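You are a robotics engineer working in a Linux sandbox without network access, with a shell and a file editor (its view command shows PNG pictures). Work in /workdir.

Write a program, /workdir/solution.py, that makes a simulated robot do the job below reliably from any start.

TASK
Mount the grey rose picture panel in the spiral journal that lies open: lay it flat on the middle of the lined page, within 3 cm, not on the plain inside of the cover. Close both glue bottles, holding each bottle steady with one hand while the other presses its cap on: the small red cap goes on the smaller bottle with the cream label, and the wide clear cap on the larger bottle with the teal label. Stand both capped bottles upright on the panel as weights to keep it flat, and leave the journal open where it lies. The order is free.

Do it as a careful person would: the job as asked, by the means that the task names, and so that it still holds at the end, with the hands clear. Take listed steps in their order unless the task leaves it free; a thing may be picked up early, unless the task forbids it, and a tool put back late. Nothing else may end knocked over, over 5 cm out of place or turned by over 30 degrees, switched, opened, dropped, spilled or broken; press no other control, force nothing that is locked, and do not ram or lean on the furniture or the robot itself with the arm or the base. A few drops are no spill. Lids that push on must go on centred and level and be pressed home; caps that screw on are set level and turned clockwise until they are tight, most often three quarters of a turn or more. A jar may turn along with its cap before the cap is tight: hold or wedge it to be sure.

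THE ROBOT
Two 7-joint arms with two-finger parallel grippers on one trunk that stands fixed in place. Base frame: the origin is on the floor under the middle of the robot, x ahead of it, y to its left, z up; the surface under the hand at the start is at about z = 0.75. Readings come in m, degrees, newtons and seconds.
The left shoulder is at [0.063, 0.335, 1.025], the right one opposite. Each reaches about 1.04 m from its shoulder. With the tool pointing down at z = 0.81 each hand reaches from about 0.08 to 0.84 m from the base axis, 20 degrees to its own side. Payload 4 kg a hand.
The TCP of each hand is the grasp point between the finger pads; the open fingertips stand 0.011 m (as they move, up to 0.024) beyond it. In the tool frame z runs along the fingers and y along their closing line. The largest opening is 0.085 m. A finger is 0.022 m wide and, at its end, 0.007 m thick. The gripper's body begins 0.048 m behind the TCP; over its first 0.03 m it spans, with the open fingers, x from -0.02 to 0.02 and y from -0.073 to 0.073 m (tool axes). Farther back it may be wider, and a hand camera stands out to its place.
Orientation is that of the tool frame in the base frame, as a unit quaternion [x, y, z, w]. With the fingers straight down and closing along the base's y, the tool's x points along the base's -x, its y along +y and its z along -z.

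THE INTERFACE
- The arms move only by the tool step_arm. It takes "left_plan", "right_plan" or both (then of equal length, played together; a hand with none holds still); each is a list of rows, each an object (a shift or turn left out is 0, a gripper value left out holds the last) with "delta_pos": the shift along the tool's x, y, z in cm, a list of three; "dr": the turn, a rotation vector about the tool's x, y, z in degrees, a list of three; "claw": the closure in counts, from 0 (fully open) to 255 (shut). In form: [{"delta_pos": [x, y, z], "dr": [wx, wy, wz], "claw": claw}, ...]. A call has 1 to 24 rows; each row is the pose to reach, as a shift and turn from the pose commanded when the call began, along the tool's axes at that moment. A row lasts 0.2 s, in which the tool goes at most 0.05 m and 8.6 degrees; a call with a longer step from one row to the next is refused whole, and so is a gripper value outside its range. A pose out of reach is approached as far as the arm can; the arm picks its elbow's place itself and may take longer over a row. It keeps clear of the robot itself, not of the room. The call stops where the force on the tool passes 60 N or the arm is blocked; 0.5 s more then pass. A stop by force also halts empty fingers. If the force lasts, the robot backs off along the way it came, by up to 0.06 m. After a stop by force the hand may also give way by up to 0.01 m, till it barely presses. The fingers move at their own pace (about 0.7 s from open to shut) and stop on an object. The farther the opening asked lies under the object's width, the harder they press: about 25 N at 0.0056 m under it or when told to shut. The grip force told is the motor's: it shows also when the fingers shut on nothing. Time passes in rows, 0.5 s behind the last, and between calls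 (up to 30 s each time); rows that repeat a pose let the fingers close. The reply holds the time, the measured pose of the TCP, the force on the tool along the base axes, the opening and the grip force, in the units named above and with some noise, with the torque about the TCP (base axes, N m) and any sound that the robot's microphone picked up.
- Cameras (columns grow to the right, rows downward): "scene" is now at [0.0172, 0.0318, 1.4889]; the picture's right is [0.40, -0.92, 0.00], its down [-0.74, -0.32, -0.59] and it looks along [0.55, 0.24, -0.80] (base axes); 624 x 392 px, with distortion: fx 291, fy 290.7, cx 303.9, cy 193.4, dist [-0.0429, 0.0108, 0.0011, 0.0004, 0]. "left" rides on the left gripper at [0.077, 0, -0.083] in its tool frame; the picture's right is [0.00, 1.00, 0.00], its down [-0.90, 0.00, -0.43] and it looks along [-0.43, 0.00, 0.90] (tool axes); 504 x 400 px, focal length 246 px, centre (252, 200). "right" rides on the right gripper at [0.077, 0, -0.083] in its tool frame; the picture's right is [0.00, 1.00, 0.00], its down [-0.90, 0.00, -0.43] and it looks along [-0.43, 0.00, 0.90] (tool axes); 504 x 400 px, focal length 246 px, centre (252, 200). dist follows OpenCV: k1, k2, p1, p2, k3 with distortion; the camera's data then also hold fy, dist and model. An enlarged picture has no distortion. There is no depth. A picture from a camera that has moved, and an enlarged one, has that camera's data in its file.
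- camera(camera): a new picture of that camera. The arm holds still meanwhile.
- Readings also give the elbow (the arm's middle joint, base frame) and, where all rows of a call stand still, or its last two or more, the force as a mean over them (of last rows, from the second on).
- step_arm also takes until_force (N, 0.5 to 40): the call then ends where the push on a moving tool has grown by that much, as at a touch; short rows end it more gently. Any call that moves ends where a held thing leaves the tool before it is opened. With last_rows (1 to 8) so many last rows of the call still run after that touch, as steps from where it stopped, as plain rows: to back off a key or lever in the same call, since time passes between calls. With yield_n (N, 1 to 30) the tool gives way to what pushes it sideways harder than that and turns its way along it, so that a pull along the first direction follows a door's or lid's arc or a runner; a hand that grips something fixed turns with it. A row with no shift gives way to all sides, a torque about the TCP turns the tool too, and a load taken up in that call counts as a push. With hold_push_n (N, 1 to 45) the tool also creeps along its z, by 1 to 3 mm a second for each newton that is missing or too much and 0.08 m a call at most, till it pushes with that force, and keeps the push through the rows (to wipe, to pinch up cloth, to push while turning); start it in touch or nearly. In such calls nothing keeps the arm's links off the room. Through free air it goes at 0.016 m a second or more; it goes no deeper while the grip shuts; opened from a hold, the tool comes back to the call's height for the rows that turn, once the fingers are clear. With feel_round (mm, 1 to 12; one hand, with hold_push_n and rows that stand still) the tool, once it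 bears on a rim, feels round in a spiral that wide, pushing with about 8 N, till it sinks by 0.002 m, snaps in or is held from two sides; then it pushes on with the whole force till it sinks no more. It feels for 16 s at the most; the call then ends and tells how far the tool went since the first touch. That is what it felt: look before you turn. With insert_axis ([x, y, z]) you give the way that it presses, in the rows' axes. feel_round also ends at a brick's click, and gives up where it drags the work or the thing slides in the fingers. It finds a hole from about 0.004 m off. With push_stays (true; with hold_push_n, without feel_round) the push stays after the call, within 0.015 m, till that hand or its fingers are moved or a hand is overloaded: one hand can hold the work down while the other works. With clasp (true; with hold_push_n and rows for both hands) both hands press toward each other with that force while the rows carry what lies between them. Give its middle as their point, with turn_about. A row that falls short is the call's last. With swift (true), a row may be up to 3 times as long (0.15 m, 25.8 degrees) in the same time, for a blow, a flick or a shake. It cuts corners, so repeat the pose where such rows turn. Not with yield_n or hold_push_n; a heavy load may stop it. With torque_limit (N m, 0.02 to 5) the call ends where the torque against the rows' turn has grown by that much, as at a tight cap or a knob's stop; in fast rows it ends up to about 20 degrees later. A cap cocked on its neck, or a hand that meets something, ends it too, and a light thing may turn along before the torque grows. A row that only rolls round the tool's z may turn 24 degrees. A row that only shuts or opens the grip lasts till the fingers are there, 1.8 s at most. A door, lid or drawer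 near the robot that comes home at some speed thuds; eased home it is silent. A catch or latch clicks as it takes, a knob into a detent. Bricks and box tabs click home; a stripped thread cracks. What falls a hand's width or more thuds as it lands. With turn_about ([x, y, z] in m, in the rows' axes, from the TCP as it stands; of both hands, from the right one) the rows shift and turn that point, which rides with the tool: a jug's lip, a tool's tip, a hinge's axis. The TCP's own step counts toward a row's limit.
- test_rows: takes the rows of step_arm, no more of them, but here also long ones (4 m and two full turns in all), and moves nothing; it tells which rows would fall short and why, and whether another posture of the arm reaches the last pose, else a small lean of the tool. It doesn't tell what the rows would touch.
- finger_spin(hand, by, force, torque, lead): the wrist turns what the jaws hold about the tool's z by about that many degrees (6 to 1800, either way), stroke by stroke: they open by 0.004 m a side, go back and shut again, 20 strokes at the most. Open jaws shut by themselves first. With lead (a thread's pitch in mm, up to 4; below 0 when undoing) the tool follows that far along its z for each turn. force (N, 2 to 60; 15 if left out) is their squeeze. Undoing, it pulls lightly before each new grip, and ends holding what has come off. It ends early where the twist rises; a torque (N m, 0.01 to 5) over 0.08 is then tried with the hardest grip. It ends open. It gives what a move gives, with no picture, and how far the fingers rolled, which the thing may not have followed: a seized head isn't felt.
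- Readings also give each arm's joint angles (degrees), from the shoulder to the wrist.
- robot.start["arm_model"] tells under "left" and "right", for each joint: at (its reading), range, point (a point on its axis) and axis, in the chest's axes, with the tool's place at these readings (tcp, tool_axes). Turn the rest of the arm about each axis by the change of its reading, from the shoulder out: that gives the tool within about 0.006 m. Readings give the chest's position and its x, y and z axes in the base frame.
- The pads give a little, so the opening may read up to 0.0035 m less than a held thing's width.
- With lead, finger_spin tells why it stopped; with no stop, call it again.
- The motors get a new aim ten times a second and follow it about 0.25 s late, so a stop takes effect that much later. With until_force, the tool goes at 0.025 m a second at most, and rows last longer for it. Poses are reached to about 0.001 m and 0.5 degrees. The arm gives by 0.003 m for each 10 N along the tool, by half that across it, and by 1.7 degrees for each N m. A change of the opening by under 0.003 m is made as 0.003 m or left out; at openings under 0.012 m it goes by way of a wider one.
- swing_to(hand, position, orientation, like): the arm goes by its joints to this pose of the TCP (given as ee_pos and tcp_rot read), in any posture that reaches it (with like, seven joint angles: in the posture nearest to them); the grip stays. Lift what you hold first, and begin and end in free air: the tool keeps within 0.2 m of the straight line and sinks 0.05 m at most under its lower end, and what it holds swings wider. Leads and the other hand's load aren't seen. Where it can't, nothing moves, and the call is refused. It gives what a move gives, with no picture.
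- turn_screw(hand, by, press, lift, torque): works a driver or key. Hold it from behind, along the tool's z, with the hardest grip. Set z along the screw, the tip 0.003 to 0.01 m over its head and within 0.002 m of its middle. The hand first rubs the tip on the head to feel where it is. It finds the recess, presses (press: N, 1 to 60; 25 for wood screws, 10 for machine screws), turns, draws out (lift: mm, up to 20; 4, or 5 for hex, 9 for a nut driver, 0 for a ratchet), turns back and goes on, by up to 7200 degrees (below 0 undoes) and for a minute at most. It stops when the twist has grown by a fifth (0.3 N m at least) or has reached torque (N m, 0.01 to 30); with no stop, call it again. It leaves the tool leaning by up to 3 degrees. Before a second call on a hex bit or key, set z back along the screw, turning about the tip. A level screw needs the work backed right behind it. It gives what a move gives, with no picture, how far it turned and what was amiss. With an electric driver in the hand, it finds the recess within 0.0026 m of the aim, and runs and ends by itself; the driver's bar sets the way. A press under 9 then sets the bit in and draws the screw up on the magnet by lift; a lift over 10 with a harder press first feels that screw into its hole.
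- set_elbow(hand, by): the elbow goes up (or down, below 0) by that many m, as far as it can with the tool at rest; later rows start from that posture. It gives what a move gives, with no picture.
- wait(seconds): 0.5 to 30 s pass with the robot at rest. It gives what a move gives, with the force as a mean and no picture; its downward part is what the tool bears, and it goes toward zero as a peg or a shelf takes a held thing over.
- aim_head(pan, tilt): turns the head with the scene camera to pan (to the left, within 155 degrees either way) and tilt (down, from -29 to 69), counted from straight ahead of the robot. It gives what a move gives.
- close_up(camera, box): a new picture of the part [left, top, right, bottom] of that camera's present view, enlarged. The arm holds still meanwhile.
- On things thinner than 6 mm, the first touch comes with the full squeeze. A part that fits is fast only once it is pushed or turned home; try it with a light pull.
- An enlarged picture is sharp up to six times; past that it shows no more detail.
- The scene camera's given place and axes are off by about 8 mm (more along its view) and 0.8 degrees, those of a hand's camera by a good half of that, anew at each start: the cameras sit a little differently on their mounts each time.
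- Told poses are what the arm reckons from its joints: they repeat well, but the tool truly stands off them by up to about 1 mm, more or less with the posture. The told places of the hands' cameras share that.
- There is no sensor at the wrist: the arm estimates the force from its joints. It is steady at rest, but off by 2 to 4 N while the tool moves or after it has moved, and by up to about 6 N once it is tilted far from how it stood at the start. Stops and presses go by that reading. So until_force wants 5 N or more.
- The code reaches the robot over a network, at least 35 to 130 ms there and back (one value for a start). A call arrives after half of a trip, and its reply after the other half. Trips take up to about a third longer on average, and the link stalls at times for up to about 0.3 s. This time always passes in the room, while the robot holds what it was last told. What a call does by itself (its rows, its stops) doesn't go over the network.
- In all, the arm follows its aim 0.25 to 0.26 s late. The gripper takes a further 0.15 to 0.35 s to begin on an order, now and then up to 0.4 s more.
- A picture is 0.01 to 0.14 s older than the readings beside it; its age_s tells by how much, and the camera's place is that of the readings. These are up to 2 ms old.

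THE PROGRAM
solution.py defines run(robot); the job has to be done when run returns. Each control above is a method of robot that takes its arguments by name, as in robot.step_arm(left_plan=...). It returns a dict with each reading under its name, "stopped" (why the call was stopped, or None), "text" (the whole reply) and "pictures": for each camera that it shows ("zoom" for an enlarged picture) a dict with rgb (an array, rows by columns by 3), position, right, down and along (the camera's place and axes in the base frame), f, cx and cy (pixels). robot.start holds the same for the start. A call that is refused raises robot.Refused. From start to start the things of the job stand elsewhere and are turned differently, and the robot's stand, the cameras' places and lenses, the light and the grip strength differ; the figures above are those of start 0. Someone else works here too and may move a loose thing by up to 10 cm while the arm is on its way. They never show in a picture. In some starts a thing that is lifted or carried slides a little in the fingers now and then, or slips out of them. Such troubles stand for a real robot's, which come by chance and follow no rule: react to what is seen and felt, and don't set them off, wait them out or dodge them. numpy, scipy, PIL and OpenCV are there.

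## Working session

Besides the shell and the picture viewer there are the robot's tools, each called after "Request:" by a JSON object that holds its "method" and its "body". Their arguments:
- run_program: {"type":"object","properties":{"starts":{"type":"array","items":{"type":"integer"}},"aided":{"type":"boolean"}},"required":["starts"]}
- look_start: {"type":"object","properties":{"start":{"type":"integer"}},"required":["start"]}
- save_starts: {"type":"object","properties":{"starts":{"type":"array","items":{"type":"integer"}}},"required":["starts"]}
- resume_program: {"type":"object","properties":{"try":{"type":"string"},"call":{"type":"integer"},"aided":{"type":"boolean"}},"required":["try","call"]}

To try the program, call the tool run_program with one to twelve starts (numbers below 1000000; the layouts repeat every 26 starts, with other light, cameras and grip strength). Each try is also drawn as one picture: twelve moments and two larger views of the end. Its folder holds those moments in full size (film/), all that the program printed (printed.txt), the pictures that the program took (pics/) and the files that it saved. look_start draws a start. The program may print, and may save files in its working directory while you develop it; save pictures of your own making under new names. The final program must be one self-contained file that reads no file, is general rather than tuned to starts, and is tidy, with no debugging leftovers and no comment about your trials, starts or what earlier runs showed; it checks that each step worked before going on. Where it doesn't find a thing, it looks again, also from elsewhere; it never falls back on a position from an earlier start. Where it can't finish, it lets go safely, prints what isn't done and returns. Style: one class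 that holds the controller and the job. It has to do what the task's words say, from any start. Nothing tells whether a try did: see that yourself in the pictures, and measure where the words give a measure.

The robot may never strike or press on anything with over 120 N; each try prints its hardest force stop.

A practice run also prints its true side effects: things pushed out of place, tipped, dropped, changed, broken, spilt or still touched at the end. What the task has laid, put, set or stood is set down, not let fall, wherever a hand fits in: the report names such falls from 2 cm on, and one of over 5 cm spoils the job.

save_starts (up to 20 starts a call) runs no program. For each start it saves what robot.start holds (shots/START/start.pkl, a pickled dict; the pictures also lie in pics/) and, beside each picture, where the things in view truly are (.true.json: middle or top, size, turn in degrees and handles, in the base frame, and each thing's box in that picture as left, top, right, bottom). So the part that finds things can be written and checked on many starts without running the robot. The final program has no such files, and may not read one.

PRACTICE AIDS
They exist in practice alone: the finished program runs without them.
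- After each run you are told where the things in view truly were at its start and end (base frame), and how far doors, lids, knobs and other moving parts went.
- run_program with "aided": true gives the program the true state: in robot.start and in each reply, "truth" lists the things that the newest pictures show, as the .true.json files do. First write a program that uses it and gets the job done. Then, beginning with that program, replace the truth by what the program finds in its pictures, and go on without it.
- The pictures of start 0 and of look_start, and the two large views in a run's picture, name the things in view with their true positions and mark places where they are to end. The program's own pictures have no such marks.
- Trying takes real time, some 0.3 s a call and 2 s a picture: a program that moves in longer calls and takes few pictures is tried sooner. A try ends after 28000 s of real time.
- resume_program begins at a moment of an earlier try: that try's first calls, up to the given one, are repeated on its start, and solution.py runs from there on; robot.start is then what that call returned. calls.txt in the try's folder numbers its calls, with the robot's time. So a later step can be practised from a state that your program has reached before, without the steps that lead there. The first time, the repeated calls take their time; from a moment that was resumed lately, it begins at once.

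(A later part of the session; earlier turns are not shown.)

```bash
cd /workdir && cp -r src src_026 && cat dev/lg.sh; dev/lg.sh 026_start52 0 500 170 | grep -v "^ " | grep -v " way " | head -120
```

```text
#!/bin/bash
# lg.sh TRY [from] [to]  : compact log
sed -E 's/ +/ /g; s/\[ /[/g; s/ \]/]/g; s/stopped in row ([0-9]+) \([a-z]+ hand\)/SIR\1/; s/; the commanded pose (is now the measured one|now lies.*)//; s/step_ //; s/the force on the tool changed by as much as was asked/touch/' /workdir/runs/$1/log.txt | awk -v a=${2:-0} -v b=${3:-9999} '{n=substr($1,2)+0} /^\[/{k=(n>=a&&n<=b)} k' | cut -c1-${4:-230}
[1 t3] left [0.47 0.273 1.087] q [41 16 46 84 -12 84 37] F [0.5, -0.5, 0.2] gap 0.085 
[1 t3] right [0.448 -0.102 1.03] q [70 29 63 86 -26 81 36] F [-2.6, -0.4, 1.0] gap 0.085 
[2 t5] left [0.46 0.4 1.081] q [29 16 54 87 -13 83 24] F [-0.8, -2.3, 0.6] gap 0.085 
[3 t7] right [0.46 -0.4 1.081] q [40 24 76 87 -24 88 36] F [-0.9, 0.7, -0.6] gap 0.085 
[4 t10] swing left [0.46 0.4 1.08] q [-11 13 -1 85 0 82 10] F [1.2, -0.3, -1.6] gap 0.085 
[5 t15] swing right [0.461 -0.4 1.08] q [-11 13 -1 85 0 82 10] F [-1.5, 0.7, -1.9] gap 0.085 
[6 t16] left [0.38 0.22 1.09] q [8 4 -13 94 2 82 -20] F [0.3, 0.7, -0.9] gap 0.085 
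[6 t16] right [0.379 -0.22 1.089] q [8 4 -12 95 1 81 -20] F [0.2, 0.4, 1.7] gap 0.085 
[9 t18] left [0.481 0.219 1.09] q [7 5 -12 96 7 63 -21] F [-0.6, -1.5, 0.4] gap 0.085 
[9 t18] right [0.481 -0.22 1.091] q [8 5 -12 95 8 63 -22] F [-2.4, 0.0, 1.5] gap 0.085 
[12 t19] left [0.6 0.221 1.091] q [8 12 -10 93 16 45 -25] F [-0.3, -1.7, -1.7] gap 0.085 
[12 t19] right [0.6 -0.22 1.09] q [8 13 -10 93 16 45 -25] F [-2.5, 1.8, 2.3] gap 0.085 
[14 t19] == checkpoint survey
[14 t19] edge 0.091 1.025
[14 t19] edge 0.061 0.953
[14 t19] lamp 0.981
[14 t19] page 0.736 [-0.19 1.588] 1.0
[14 t19] candidate tacky bottle [0.651 0.118 0.75] 0.787 [1. 0.815 1. 0.938]
[14 t19] bottle tacky bottle [0.651 0.118 0.75] 0.693 True True
[14 t19] candidate tacky bottle [0.843 0.069 0.75] 0.469 [0.627 0.491]
[14 t19] bottle tacky bottle [0.843 0.069 0.75] 0.147 False False
[14 t19] candidate tacky bottle [0.718 0.274 0.75] 0.416 [0.545 0.65]
[14 t19] bottle tacky bottle [0.718 0.274 0.75] 0.148 False True
[14 t19] candidate tacky bottle [0.69 0.242 0.75] 0.413 [0.486 0.674]
[14 t19] bottle tacky bottle [0.69 0.242 0.75] 0.139 False True
[14 t19] candidate tacky bottle [0.719 0.242 0.75] 0.383 [0.526 0.551]
[14 t19] bottle tacky bottle [0.719 0.242 0.75] 0.111 False True
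[14 t19] candidate paper bottle [0.841 0.071 0.75] 0.818 [1. 0.964]
[14 t19] bottle paper bottle [0.841 0.071 0.75] 0.789 True True
[14 t19] candidate paper bottle [0.98 -0.032 0.75] 0.812 [0.804 0.725]
[14 t19] bottle paper bottle [0.98 -0.032 0.75] 0.475 False True
[14 t19] candidate paper bottle [0.647 0.123 0.75] 0.569 [0.523 0.518 0.638 0.479]
[14 t19] bottle paper bottle [0.647 0.123 0.75] 0.166 False True
[14 t19] candidate paper bottle [0.597 0.374 0.75] 0.561 [0.563]
[14 t19] bottle paper bottle [0.597 0.374 0.75] 0.178 False True
[14 t19] candidate paper bottle [0.516 0.162 0.75] 0.463 [0.379 0.422 0.777 0.563]
[14 t19] bottle paper bottle [0.516 0.162 0.75] 0.133 True False
[14 t19] candidate clear cap [0.518 0.149 0.75] 0.857 [1. 1. 1. 1.]
[14 t19] candidate clear cap [0.581 -0.153 0.75] 0.503 [0.312 0.788 0.357 0.774]
[14 t19] candidate clear cap [0.704 -0.109 0.75] 0.489 [0.492 0.682 0.595 0.717]
[14 t19] candidate clear cap [0.836 0.074 0.75] 0.467 [0.705 0.597]
[14 t19] candidate clear cap [0.592 -0.015 0.75] 0.426 [0.381 0.318 0.578]
[14 t19] red left [0.812 0.213 0.759] [-0.145 0.984 -0.1] 0.978 0.793
[14 t19] red left [0.806 0.239 0.759] [0.215 -0.971 -0.1] 0.995 0.97
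[14 t19] red left [0.81 0.227 0.75] [-0. -0. 1.] 0.466 0.083
[14 t19] red right [0.809 0.231 0.759] [0.188 -0.977 -0.1] 1.0 1.0
[14 t19] red right [0.811 0.207 0.759] [-0.031 0.995 -0.1] 1.0 0.912
[14 t19] red right [0.808 0.215 0.75] [-0. -0. 1.] 0.673 0.24
[14 t19] panel [0.478 -0.066 0.751] 0.681 0.906
[15 t19] closer 0.095 0.179
[16 t29] left [0.46 0.399 1.079] q [-13 12 -4 86 1 80 9] F [0.4, -1.3, 0.3] gap 0.085 
[16 t29] right [0.459 -0.399 1.08] q [-13 13 -4 86 1 81 9] F [0.2, -0.1, 0.7] gap 0.085 
[16 t29] survey [0.406 0.3 0.766] tacky bottle [0.651 0.118 0.75] paper bottle [0.841 0.071 0.75] clear cap [0.518 0.149 0.75] red cap [0.809 0.231 0.759] panel [0.479 -0
[16 t29] == checkpoint step
[16 t29] overhang [68.998 295.567 -0.] -0.57
[17 t30] right [0.459 -0.399 1.08] q [-13 13 -4 86 1 81 9] F [-0.5, -0.4, 0.3] gap 0.0659 
[19 t33] right [0.479 -0.046 0.949] q [45 32 18 83 -10 67 -116] F [-1.5, -0.8, 0.5] gap 0.0663 
[20 t34] right [0.479 -0.046 0.939] q [45 32 18 84 -11 65 -116] F [-2.1, -0.6, 1.3] gap 0.0659 
[21 t34] panel [0.48 -0.062 0.751] 0.84 1.0
[23 t36] right [0.48 -0.042 0.78] q [43 46 15 93 -16 44 -112] F [-1.0, 1.2, 0.5] gap 0.0659 
[24 t38] right [0.48 -0.043 0.768] q [43 47 14 93 -16 42 -112] F [-2.4, 1.0, 1.6] gap 0.0663 SIR6: touch
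[25 t39] right [0.481 -0.042 0.767] q [43 47 14 93 -16 42 -111] F [-3.9, -0.4, 9.3] gap 0.0675 
[26 t41] right [0.414 -0.041 0.766] q [50 42 15 106 -17 34 -114] F [3.5, -0.7, 8.6] gap 0.0686 
[27 t45] right [0.409 -0.142 0.768] q [37 38 12 116 -17 28 -102] F [-1.2, -1.0, 2.1] gap 0.0659 SIR15: the held thing left the tool
[28 t50] right [0.412 -0.299 0.766] q [11 35 8 125 -14 21 -80] F [-1.6, 6.4, 8.9] gap 0.0683 
[29 t51] right [0.411 -0.328 0.768] q [6 34 8 125 -14 21 -76] F [-1.3, -0.9, 3.0] gap 0.0663 SIR6: the held thing left the tool
[30 t52] right [0.411 -0.339 0.767] q [4 35 8 125 -14 21 -74] F [-1.6, 4.9, 8.5] gap 0.0675 
[31 t54] right [0.409 -0.341 0.784] q [5 32 9 125 -13 24 -75] F [-0.7, 0.0, -1.8] gap 0.0659 
[32 t55] right [0.41 -0.341 0.934] q [11 14 16 114 -5 53 -82] F [-0.7, 0.5, 0.6] gap 0.0659 
[33 t55] panel [0.435 -0.322 0.751] 0.838 1.0
[33 t55] overhang [26.497 39.217 0.] 2.966
[35 t56] right [0.41 -0.341 0.948] q [11 12 16 113 -4 56 -83] F [-0.7, -0.5, -0.6] gap 0.0659 
[36 t57] right [0.435 -0.302 0.948] q [15 16 14 108 -4 58 -86] F [-1.5, -1.0, 1.6] gap 0.0659 
[37 t58] right [0.435 -0.303 0.938] q [15 16 14 109 -4 55 -86] F [-1.2, 0.2, 1.9] gap 0.0659 
[38 t58] panel [0.437 -0.322 0.751] 0.808 1.0
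[40 t60] right [0.437 -0.301 0.781] q [11 34 10 120 -12 26 -80] F [-1.2, 0.3, 1.4] gap 0.0659 
[41 t62] right [0.438 -0.301 0.768] q [10 36 9 120 -13 24 -79] F [-0.8, 0.7, 2.0] gap 0.0663 SIR6: touch
[42 t63] right [0.438 -0.301 0.767] q [10 36 9 120 -13 24 -79] F [-2.2, 0.4, 8.5] gap 0.0671 
[43 t65] right [0.413 -0.302 0.767] q [10 35 8 125 -14 20 -80] F [3.5, 0.7, 6.6] gap 0.0679 
[44 t66] right [0.407 -0.34 0.767] q [4 35 8 125 -13 21 -75] F [-1.0, 5.5, 9.3] gap 0.0679 
[45 t68] right [0.407 -0.342 0.781] q [5 33 10 125 -13 24 -76] F [-2.7, -0.3, -1.0] gap 0.0659 SIR3: the held thing left the tool
[46 t68] right [0.407 -0.34 0.787] q [6 32 10 124 -12 25 -76] F [-2.4, -0.2, -0.9] gap 0.0659 
[47 t70] right [0.407 -0.34 0.937] q [12 13 17 114 -4 54 -83] F [-1.3, -0.5, -0.8] gap 0.0659 
[48 t70] panel [0.414 -0.358 0.751] 0.834 1.0
[48 t70] overhang [4.009 3.173 0.] 1.372
[48 t70] == checkpoint pushed
[50 t71] right [0.406 -0.34 0.949] q [12 12 17 113 -4 56 -84] F [-1.0, -1.6, -1.7] gap 0.0659 
[51 t74] right [0.46 -0.401 1.079] q [-5 13 8 86 -2 82 12] F [-1.5, 0.5, -0.9] gap 0.0659 
[52 t75] right [0.461 -0.4 1.08] q [-5 13 8 85 -2 82 12] F [-1.1, 0.8, -0.8] gap 0.085 
[53 t77] right [0.461 -0.4 1.08] q [-5 13 8 85 -2 82 12] F [-1.2, 0.8, -0.8] gap 0.0289 
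[55 t79] right [0.413 -0.495 0.965] q [-42 38 9 86 -32 94 59] F [-2.1, -0.6, 2.0] gap 0.0289 
[56 t80] right [0.413 -0.496 0.861] q [-43 47 8 90 -33 83 66] F [-1.7, -1.2, 1.0] gap 0.0289 
[57 t82] right [0.414 -0.467 0.75] q [-54 90 -3 63 -40 110 70] F [-1.0, -3.6, -1.3] gap 0.0289 
[58 t84] right [0.415 -0.415 0.751] q [-51 87 -4 73 -41 102 74] F [-2.5, -3.6, -1.1] gap 0.0289 
[59 t85] right [0.415 -0.415 0.751] q [-51 87 -4 73 -41 103 74] F [-1.7, -2.5, -0.5] gap 0.0012 
[59 t85] grip panel 1.2 [-1.148 0.16 56.287]
[60 t87] right [0.414 -0.415 0.78] q [-51 83 -4 76 -41 102 73] F [-1.9, -2.8, -1.7] gap 0.0012 H[-1 -2 0]/0 
[62 t89] right [0.414 -0.416 0.859] q [-46 46 4 108 -47 74 71] F [-3.2, -2.0, 0.3] gap 0.0012 H[-1 1 -1]/35 
[64 t94] right [0.407 -0.12 0.859] q [-19 41 -16 137 -96 44 89] F [-1.9, -3.3, 0.7] gap 0.0012 H[0 1 -1]/35 
[65 t97] right [0.402 0.104 0.859] q [19 43 -21 128 -141 37 96] F [-1.6, -2.1, 1.8] gap 0.0 H[-5 -34 -76]/0 SIR16: the held thing left the tool
[65 t97] eturn self.place_panel()
<run_path>.Trouble: the panel slipped in the fingers

[65 t97] == checkpoint trouble
[66 t98] right [0.402 0.103 0.859] q [19 43 -21 128 -141 37 96] F [-1.9, -2.0, 1.7] gap 0.0121 
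[67 t100] right [0.387 0.048 0.9] q [9 34 -24 134 -131 36 90] F [-1.5, -0.7, -0.1] gap 0.0121 
[69 t102] right [0.388 0.048 1.018] q [-12 19 -48 126 -92 23 41] F [-2.7, -2.0, -1.1] gap 0.0121 
[70 t107] swing right [0.46 -0.4 1.081] q [-12 13 -3 85 1 82 9] F [-2.5, 2.1, -0.8] gap 0.0121 
[71 t109] right [0.46 -0.4 1.081] q [-12 13 -3 85 1 82 9] F [-2.4, 2.1, -0.8] gap 0.085 
[72 t111] left [0.379 0.22 1.09] q [5 4 -15 94 1 82 -20] F [0.9, 1.1, 0.3] gap 0.085 
[72 t111] right [0.38 -0.22 1.09] q [6 4 -14 94 1 82 -20] F [-1.8, -0.4, 0.1] gap 0.085 
[75 t112] left [0.481 0.22 1.09] q [5 6 -14 95 8 63 -22] F [-1.2, -0.9, 2.0] gap 0.085 
[75 t112] right [0.481 -0.22 1.09] q [6 5 -13 96 8 62 -22] F [-3.4, -0.7, 1.2] gap 0.085 
[78 t114] left [0.6 0.22 1.09] q [7 13 -12 93 16 45 -26] F [-1.6, -2.1, 0.5] gap 0.085 
[78 t114] right [0.599 -0.219 1.091] q [7 13 -11 92 16 46 -25] F [-1.1, -0.9, 2.9] gap 0.085 
[80 t114] == checkpoint survey
[80 t114] page 0.738 [-0.182 1.359] 1.0
[80 t114] candidate tacky bottle [0.651 0.119 0.75] 0.765 [1. 0.788 1. 0.938]
[80 t114] bottle tacky bottle [0.651 0.119 0.75] 0.664 True True
[80 t114] candidate tacky bottle [0.843 0.07 0.75] 0.466 [0.528 0.48]
```

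View /workdir/runs/026_start52/film.png

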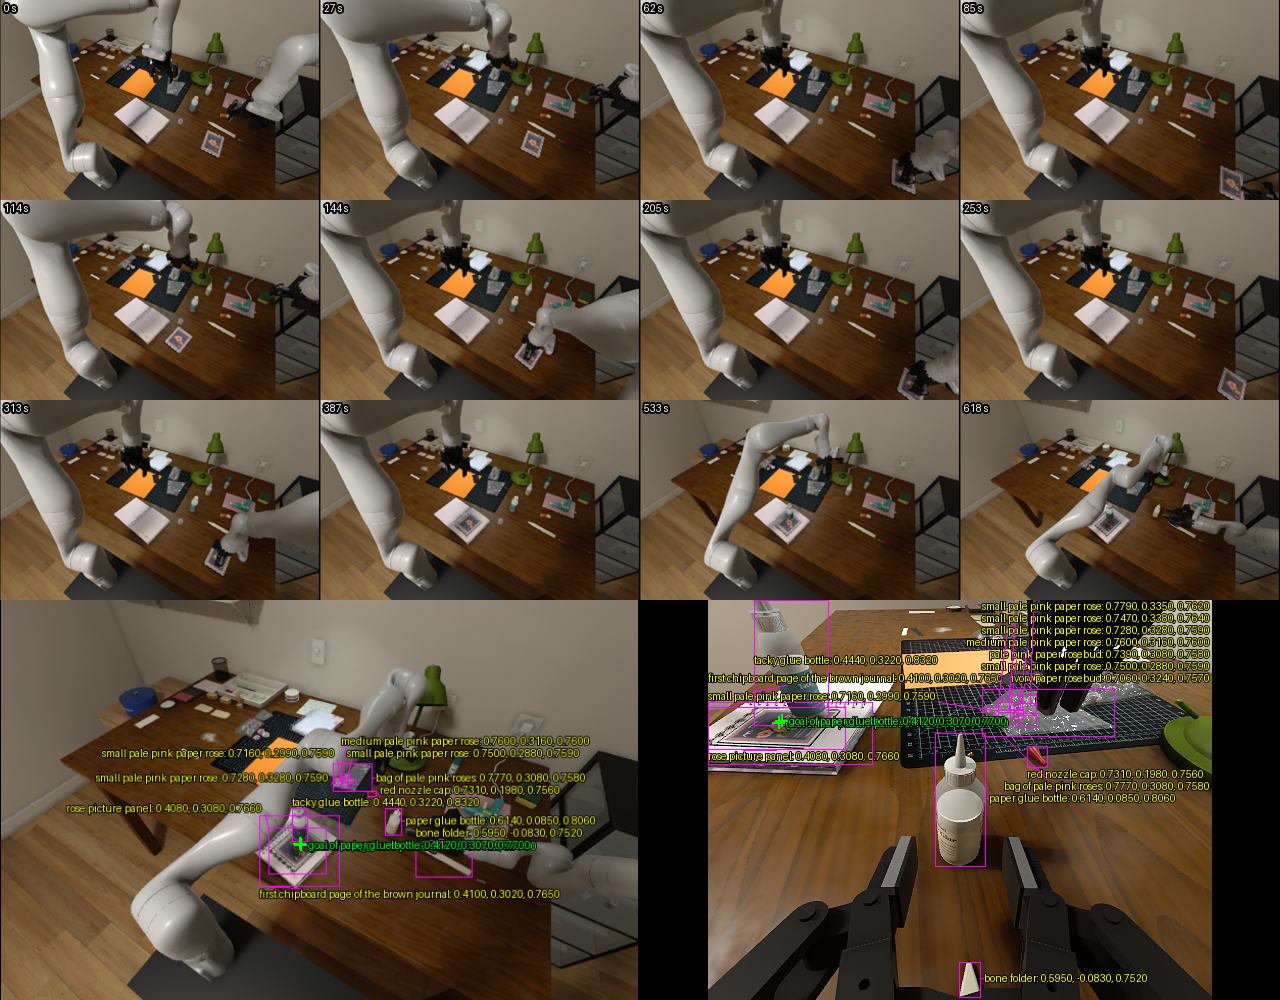

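```bash
cd /workdir && cat > dev/l.sh <<'EOF'
#!/bin/bash
dev/lg.sh $1 $2 $3 ${4:-170} | grep -v "^ " | grep -Ev "\] (candidate|bottle|red left|red right|edge|lamp|closer|page) " | grep -v '^$'
EOF
chmod +x dev/l.sh; dev/l.sh 026_start52 355 440 200 | head -110
```

```text
[356 t507] left [0.599 0.22 1.09] q [0 13 -20 93 20 46 -29] F [-0.7, -1.0, 0.0] gap 0.085 
[356 t507] right [0.6 -0.22 1.09] q [7 13 -12 93 17 46 -26] F [-0.9, -1.0, 2.1] gap 0.085 
[358 t507] == checkpoint survey
[358 t507] on journal tacky bottle 0.708
[360 t512] left [0.461 0.4 1.08] q [-24 14 -18 85 4 81 6] F [-0.5, -0.8, -0.8] gap 0.085 
[360 t512] right [0.46 -0.4 1.079] q [-16 13 -6 86 1 81 9] F [-0.3, 1.4, 0.4] gap 0.085 
[360 t512] survey [0.408 0.3 0.766] tacky bottle [0.443 0.326 0.767] paper bottle [0.841 0.071 0.75] red cap [0.808 0.231 0.759] panel [0.41 0.309 0.767]
[360 t512] == checkpoint step
[361 t514] left [0.461 0.4 1.079] q [-24 14 -18 85 4 81 6] F [0.4, -0.4, 0.1] gap 0.0265 
[362 t514] way left 3
[363 t517] left [0.78 0.256 0.954] q [-8 64 -32 23 10 87 66] F [-0.2, 0.4, 0.6] gap 0.0265 
[364 t518] left [0.798 0.254 0.877] q [-7 70 -31 24 10 81 68] F [0.5, 0.5, 1.3] gap 0.0265 
[365 t518] == checkpoint again
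[365 t518] again red cap [3.058 7.697 -0.] 0.681
[366 t520] left [0.807 0.243 0.819] q [-7 74 -30 27 10 74 65] F [-0.5, 0.9, 2.4] gap 0.0265 
[367 t520] == checkpoint again
[367 t520] again red cap [0.595 0.176 -0.] 0.871
[368 t521] left [0.813 0.231 0.782] q [-6 76 -29 27 10 70 65] F [0.4, 1.1, 1.7] gap 0.0265 
[369 t522] left [0.813 0.231 0.782] q [-6 76 -29 28 10 70 65] F [-0.2, 1.6, 1.5] gap 0.0183 
[370 t524] left [0.814 0.231 0.778] q [-6 77 -29 28 10 70 65] F [-0.5, 0.9, 2.9] gap 0.0183 SIR4: touch
[371 t525] left [0.814 0.231 0.779] q [-6 77 -29 28 10 70 65] F [0.0, 0.5, 2.4] gap 0.0125 
[371 t525] grip red cap 12.5 [-14.179 -0.718 15.809]
[372 t527] left [0.814 0.23 0.796] q [-5 76 -29 27 10 71 64] F [-0.1, 0.5, 0.4] gap 0.0125 H[2 0 -1]/93 
[373 t527] way left 2
[374 t529] left [0.716 0.18 0.797] q [-9 64 -33 57 12 58 72] F [-0.9, 0.8, 0.8] gap 0.0 H[16 24 -19]/101 SIR8: the held thing left the tool
[374 t529] ~~~~~~~~~~~~~~~~~~~~~~~~~~~~~~~~~~~~~^^^^^^
<run_path>.Trouble: the red cap slipped in the fingers
[374 t529] == checkpoint trouble
[375 t530] left [0.716 0.18 0.797] q [-9 64 -33 57 12 59 72] F [-0.9, 0.7, 0.7] gap 0.0121 
[376 t532] left [0.713 0.205 0.863] q [-11 59 -34 55 10 66 73] F [0.5, -0.3, -1.2] gap 0.0121 
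[377 t532] way left 3
[378 t533] left [0.713 0.204 0.955] q [-10 55 -34 46 9 78 72] F [0.4, 1.5, 0.5] gap 0.0121 
[379 t536] left [0.46 0.399 1.079] q [-20 14 -13 85 3 82 7] F [0.7, -0.4, 0.1] gap 0.0121 
[380 t538] left [0.46 0.399 1.08] q [-20 14 -13 85 3 82 7] F [0.1, -0.5, 0.0] gap 0.085 
[381 t542] left [0.249 0.49 1.016] q [-70 12 14 118 -33 87 148] F [0.6, 0.0, 1.1] gap 0.085 
[381 t542] right [0.361 0.035 1.016] q [-18 17 -55 125 -68 23 108] F [-0.4, -1.4, -0.3] gap 0.085 
[384 t542] way left 2
[385 t546] left [0.461 0.4 1.079] q [-7 13 4 85 -1 82 11] F [-1.4, 0.4, -1.4] gap 0.085 
[386 t552] swing right [0.46 -0.401 1.08] q [-14 13 -4 85 1 82 10] F [-1.7, 1.6, 0.6] gap 0.085 
[387 t553] left [0.381 0.219 1.091] q [12 4 -8 94 0 82 -20] F [0.2, 1.3, -0.9] gap 0.085 
[387 t553] right [0.381 -0.218 1.09] q [5 5 -15 94 2 82 -21] F [-0.9, -0.9, -0.4] gap 0.085 
[390 t555] left [0.481 0.22 1.09] q [12 5 -7 96 7 63 -21] F [-0.4, -0.1, -1.3] gap 0.0846 
[390 t555] right [0.481 -0.22 1.09] q [6 5 -14 96 8 62 -22] F [-1.6, 0.6, 1.2] gap 0.085 
[393 t556] left [0.6 0.22 1.09] q [12 12 -5 93 14 44 -24] F [-1.9, -1.2, 0.3] gap 0.085 
[393 t556] right [0.601 -0.22 1.091] q [7 13 -12 92 17 45 -27] F [-1.9, -1.3, 1.8] gap 0.085 
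[395 t556] == checkpoint survey
[395 t556] on journal tacky bottle 0.667
[397 t562] left [0.46 0.4 1.08] q [-10 12 0 86 0 81 11] F [1.7, -1.0, 0.0] gap 0.085 
[397 t562] right [0.459 -0.4 1.078] q [-15 13 -6 86 1 81 9] F [0.8, 1.6, 1.1] gap 0.085 
[397 t562] survey [0.407 0.3 0.766] tacky bottle [0.442 0.325 0.767] paper bottle [0.841 0.072 0.75] red cap [0.725 0.206 0.759] panel [0.409 0.309 0.767]
[397 t562] == checkpoint step
[397 t562] == checkpoint shifted
[398 t568] swing right [0.62 -0.1 1.03] q [-28 35 -45 120 43 -30 -3] F [0.1, -1.8, 1.7] gap 0.085 
[399 t569] right [0.62 -0.1 1.03] q [-28 35 -45 120 43 -30 -3] F [0.0, -1.8, 1.6] gap 0.0624 
[400 t569] way right 3
[401 t572] right [0.793 -0.012 0.966] q [-22 91 -99 72 74 30 22] F [0.1, -2.9, 1.6] gap 0.0624 
[402 t576] elbow [0.435 -0.487 1.134] [-21.3 75.8 -71.4 71.6 10.7 15.7 63.6]
[403 t578] right [0.793 -0.011 0.839] q [-21 91 -73 71 16 12 72] F [-0.9, -2.7, 2.7] gap 0.0624 
[404 t582] elbow [0.455 -0.411 1.144] [-10.7 74. -36.3 71.2 -79.7 28.6 140.1]
[405 t582] == checkpoint again
[405 t582] again paper bottle [0.233 -0.886 -0.] 0.76
[406 t584] right [0.821 0.036 0.819] q [-4 78 -34 61 -78 28 134] F [-2.1, -1.8, 3.0] gap 0.0624 
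[407 t584] == checkpoint again
[407 t584] again paper bottle [-0.334 -0.03 -0.] 0.723
[408 t585] right [0.84 0.069 0.805] q [2 82 -31 52 -75 29 127] F [-2.1, -1.0, 0.9] gap 0.0624 
[409 t587] right [0.84 0.069 0.805] q [2 82 -32 52 -75 29 128] F [-1.6, -1.2, 1.7] gap 0.0335 
[409 t587] grip paper bottle 33.5 [-50.789 -0.29 21.004]
[409 t587] station [0.613 0.086 0.75] 80
[410 t589] right [0.84 0.068 0.843] q [1 78 -31 54 -74 29 125] F [-1.6, -3.2, -0.1] gap 0.0331 H[1 1 -25]/0 
[411 t589] way right 2
[412 t592] right [0.613 0.083 0.846] q [-9 70 -40 90 -78 31 150] F [-1.2, -2.3, 0.2] gap 0.0331 H[1 0 -25]/0 
[413 t594] right [0.613 0.084 0.831] q [-9 72 -40 89 -79 31 152] F [-0.2, -2.4, 1.7] gap 0.0331 H[1 1 -25]/1 SIR7: touch
[414 t596] right [0.613 0.084 0.831] q [-9 72 -41 89 -79 31 153] F [-0.1, -2.3, 2.6] gap 0.0331 H[1 1 -25]/0 SIR4: touch
[415 t597] right [0.613 0.084 0.831] q [-9 72 -40 89 -78 31 152] F [-0.9, -1.8, 0.7] gap 0.0331 H[1 1 -25]/1 SIR4: touch
[415 t597] down paper bottle [0.181 -0.243 25.89]
[416 t599] right [0.613 0.084 0.831] q [-9 72 -40 89 -78 31 152] F [-0.8, -1.8, -0.2] gap 0.0452 
[417 t600] right [0.601 0.019 0.854] q [-16 67 -39 95 -74 35 150] F [-0.7, -1.7, -0.2] gap 0.0452 
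[418 t602] right [0.601 0.019 0.854] q [-16 67 -39 95 -74 35 149] F [-0.7, -2.1, 0.3] gap 0.0612 
[419 t602] way right 2
[420 t602] right [0.596 -0.009 0.84] q [-19 68 -38 96 -72 37 152] F [-1.1, -2.6, -0.2] gap 0.0612 
[421 t602] == checkpoint again
[421 t602] again paper bottle [0.804 -1.414 -0.] 0.896
[422 t604] right [0.607 0.045 0.819] q [-13 73 -40 91 -76 33 154] F [-2.3, -3.9, -0.3] gap 0.0612 
[423 t604] == checkpoint again
[423 t604] again paper bottle [0.069 0.916 0.] 0.781
[424 t606] right [0.613 0.083 0.805] q [-9 76 -41 88 -78 30 154] F [-2.9, -2.5, 0.2] gap 0.0612 
[425 t607] right [0.613 0.083 0.805] q [-9 75 -40 88 -78 30 155] F [-2.6, -1.9, -0.2] gap 0.0331 
[425 t607] grip paper bottle 33.1 [-51.174 -0.227 21.352]
[425 t607] == checkpoint held
[426 t609] left [0.461 0.4 1.08] q [-10 13 0 86 0 81 10] F [0.5, 1.8, 0.6] gap 0.0261 
[427 t609] way left 3
[428 t612] left [0.714 0.188 0.955] q [11 61 -14 24 15 98 63] F [-0.6, 0.3, 0.4] gap 0.0261 
[429 t613] left [0.729 0.184 0.88] q [11 65 -13 29 15 89 62] F [-0.8, 0.3, -0.5] gap 0.0261 
[430 t613] == checkpoint again
[430 t613] again red cap [2.759 5.087 -0.] 0.432
[432 t615] left [0.735 0.193 0.839] q [11 79 -12 3 12 104 63] F [0.3, -0.3, 0.2] gap 0.0261 left hand out of reach, approached as far as the arm can: row 4 (row 4: joint 4 at its end (1 is at the shou
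[432 t615] File "solution.py", line 1373, in close_bottle
<run_path>.Trouble: the left hand fell short
[432 t615] == checkpoint trouble
[433 t616] right [0.613 0.083 0.805] q [-9 75 -40 88 -78 30 155] F [-2.9, -1.9, -1.1] gap 0.0452 
[434 t618] right [0.602 0.019 0.829] q [-16 70 -39 94 -74 34 153] F [-2.1, -0.8, 0.9] gap 0.0452 
[434 t618] Traceback (most recent call last):
<run_path>.Trouble: no clear way for the left hand
[434 t618] == checkpoint trouble
[434 t618] tempt
<run_path>.Trouble: no clear way for the left hand
[434 t618] == checkpoint trouble
[434 t618] Traceback (most recent call last):
<run_path>.Trouble: no clear way for the left hand
[434 t618] == checkpoint trouble
```

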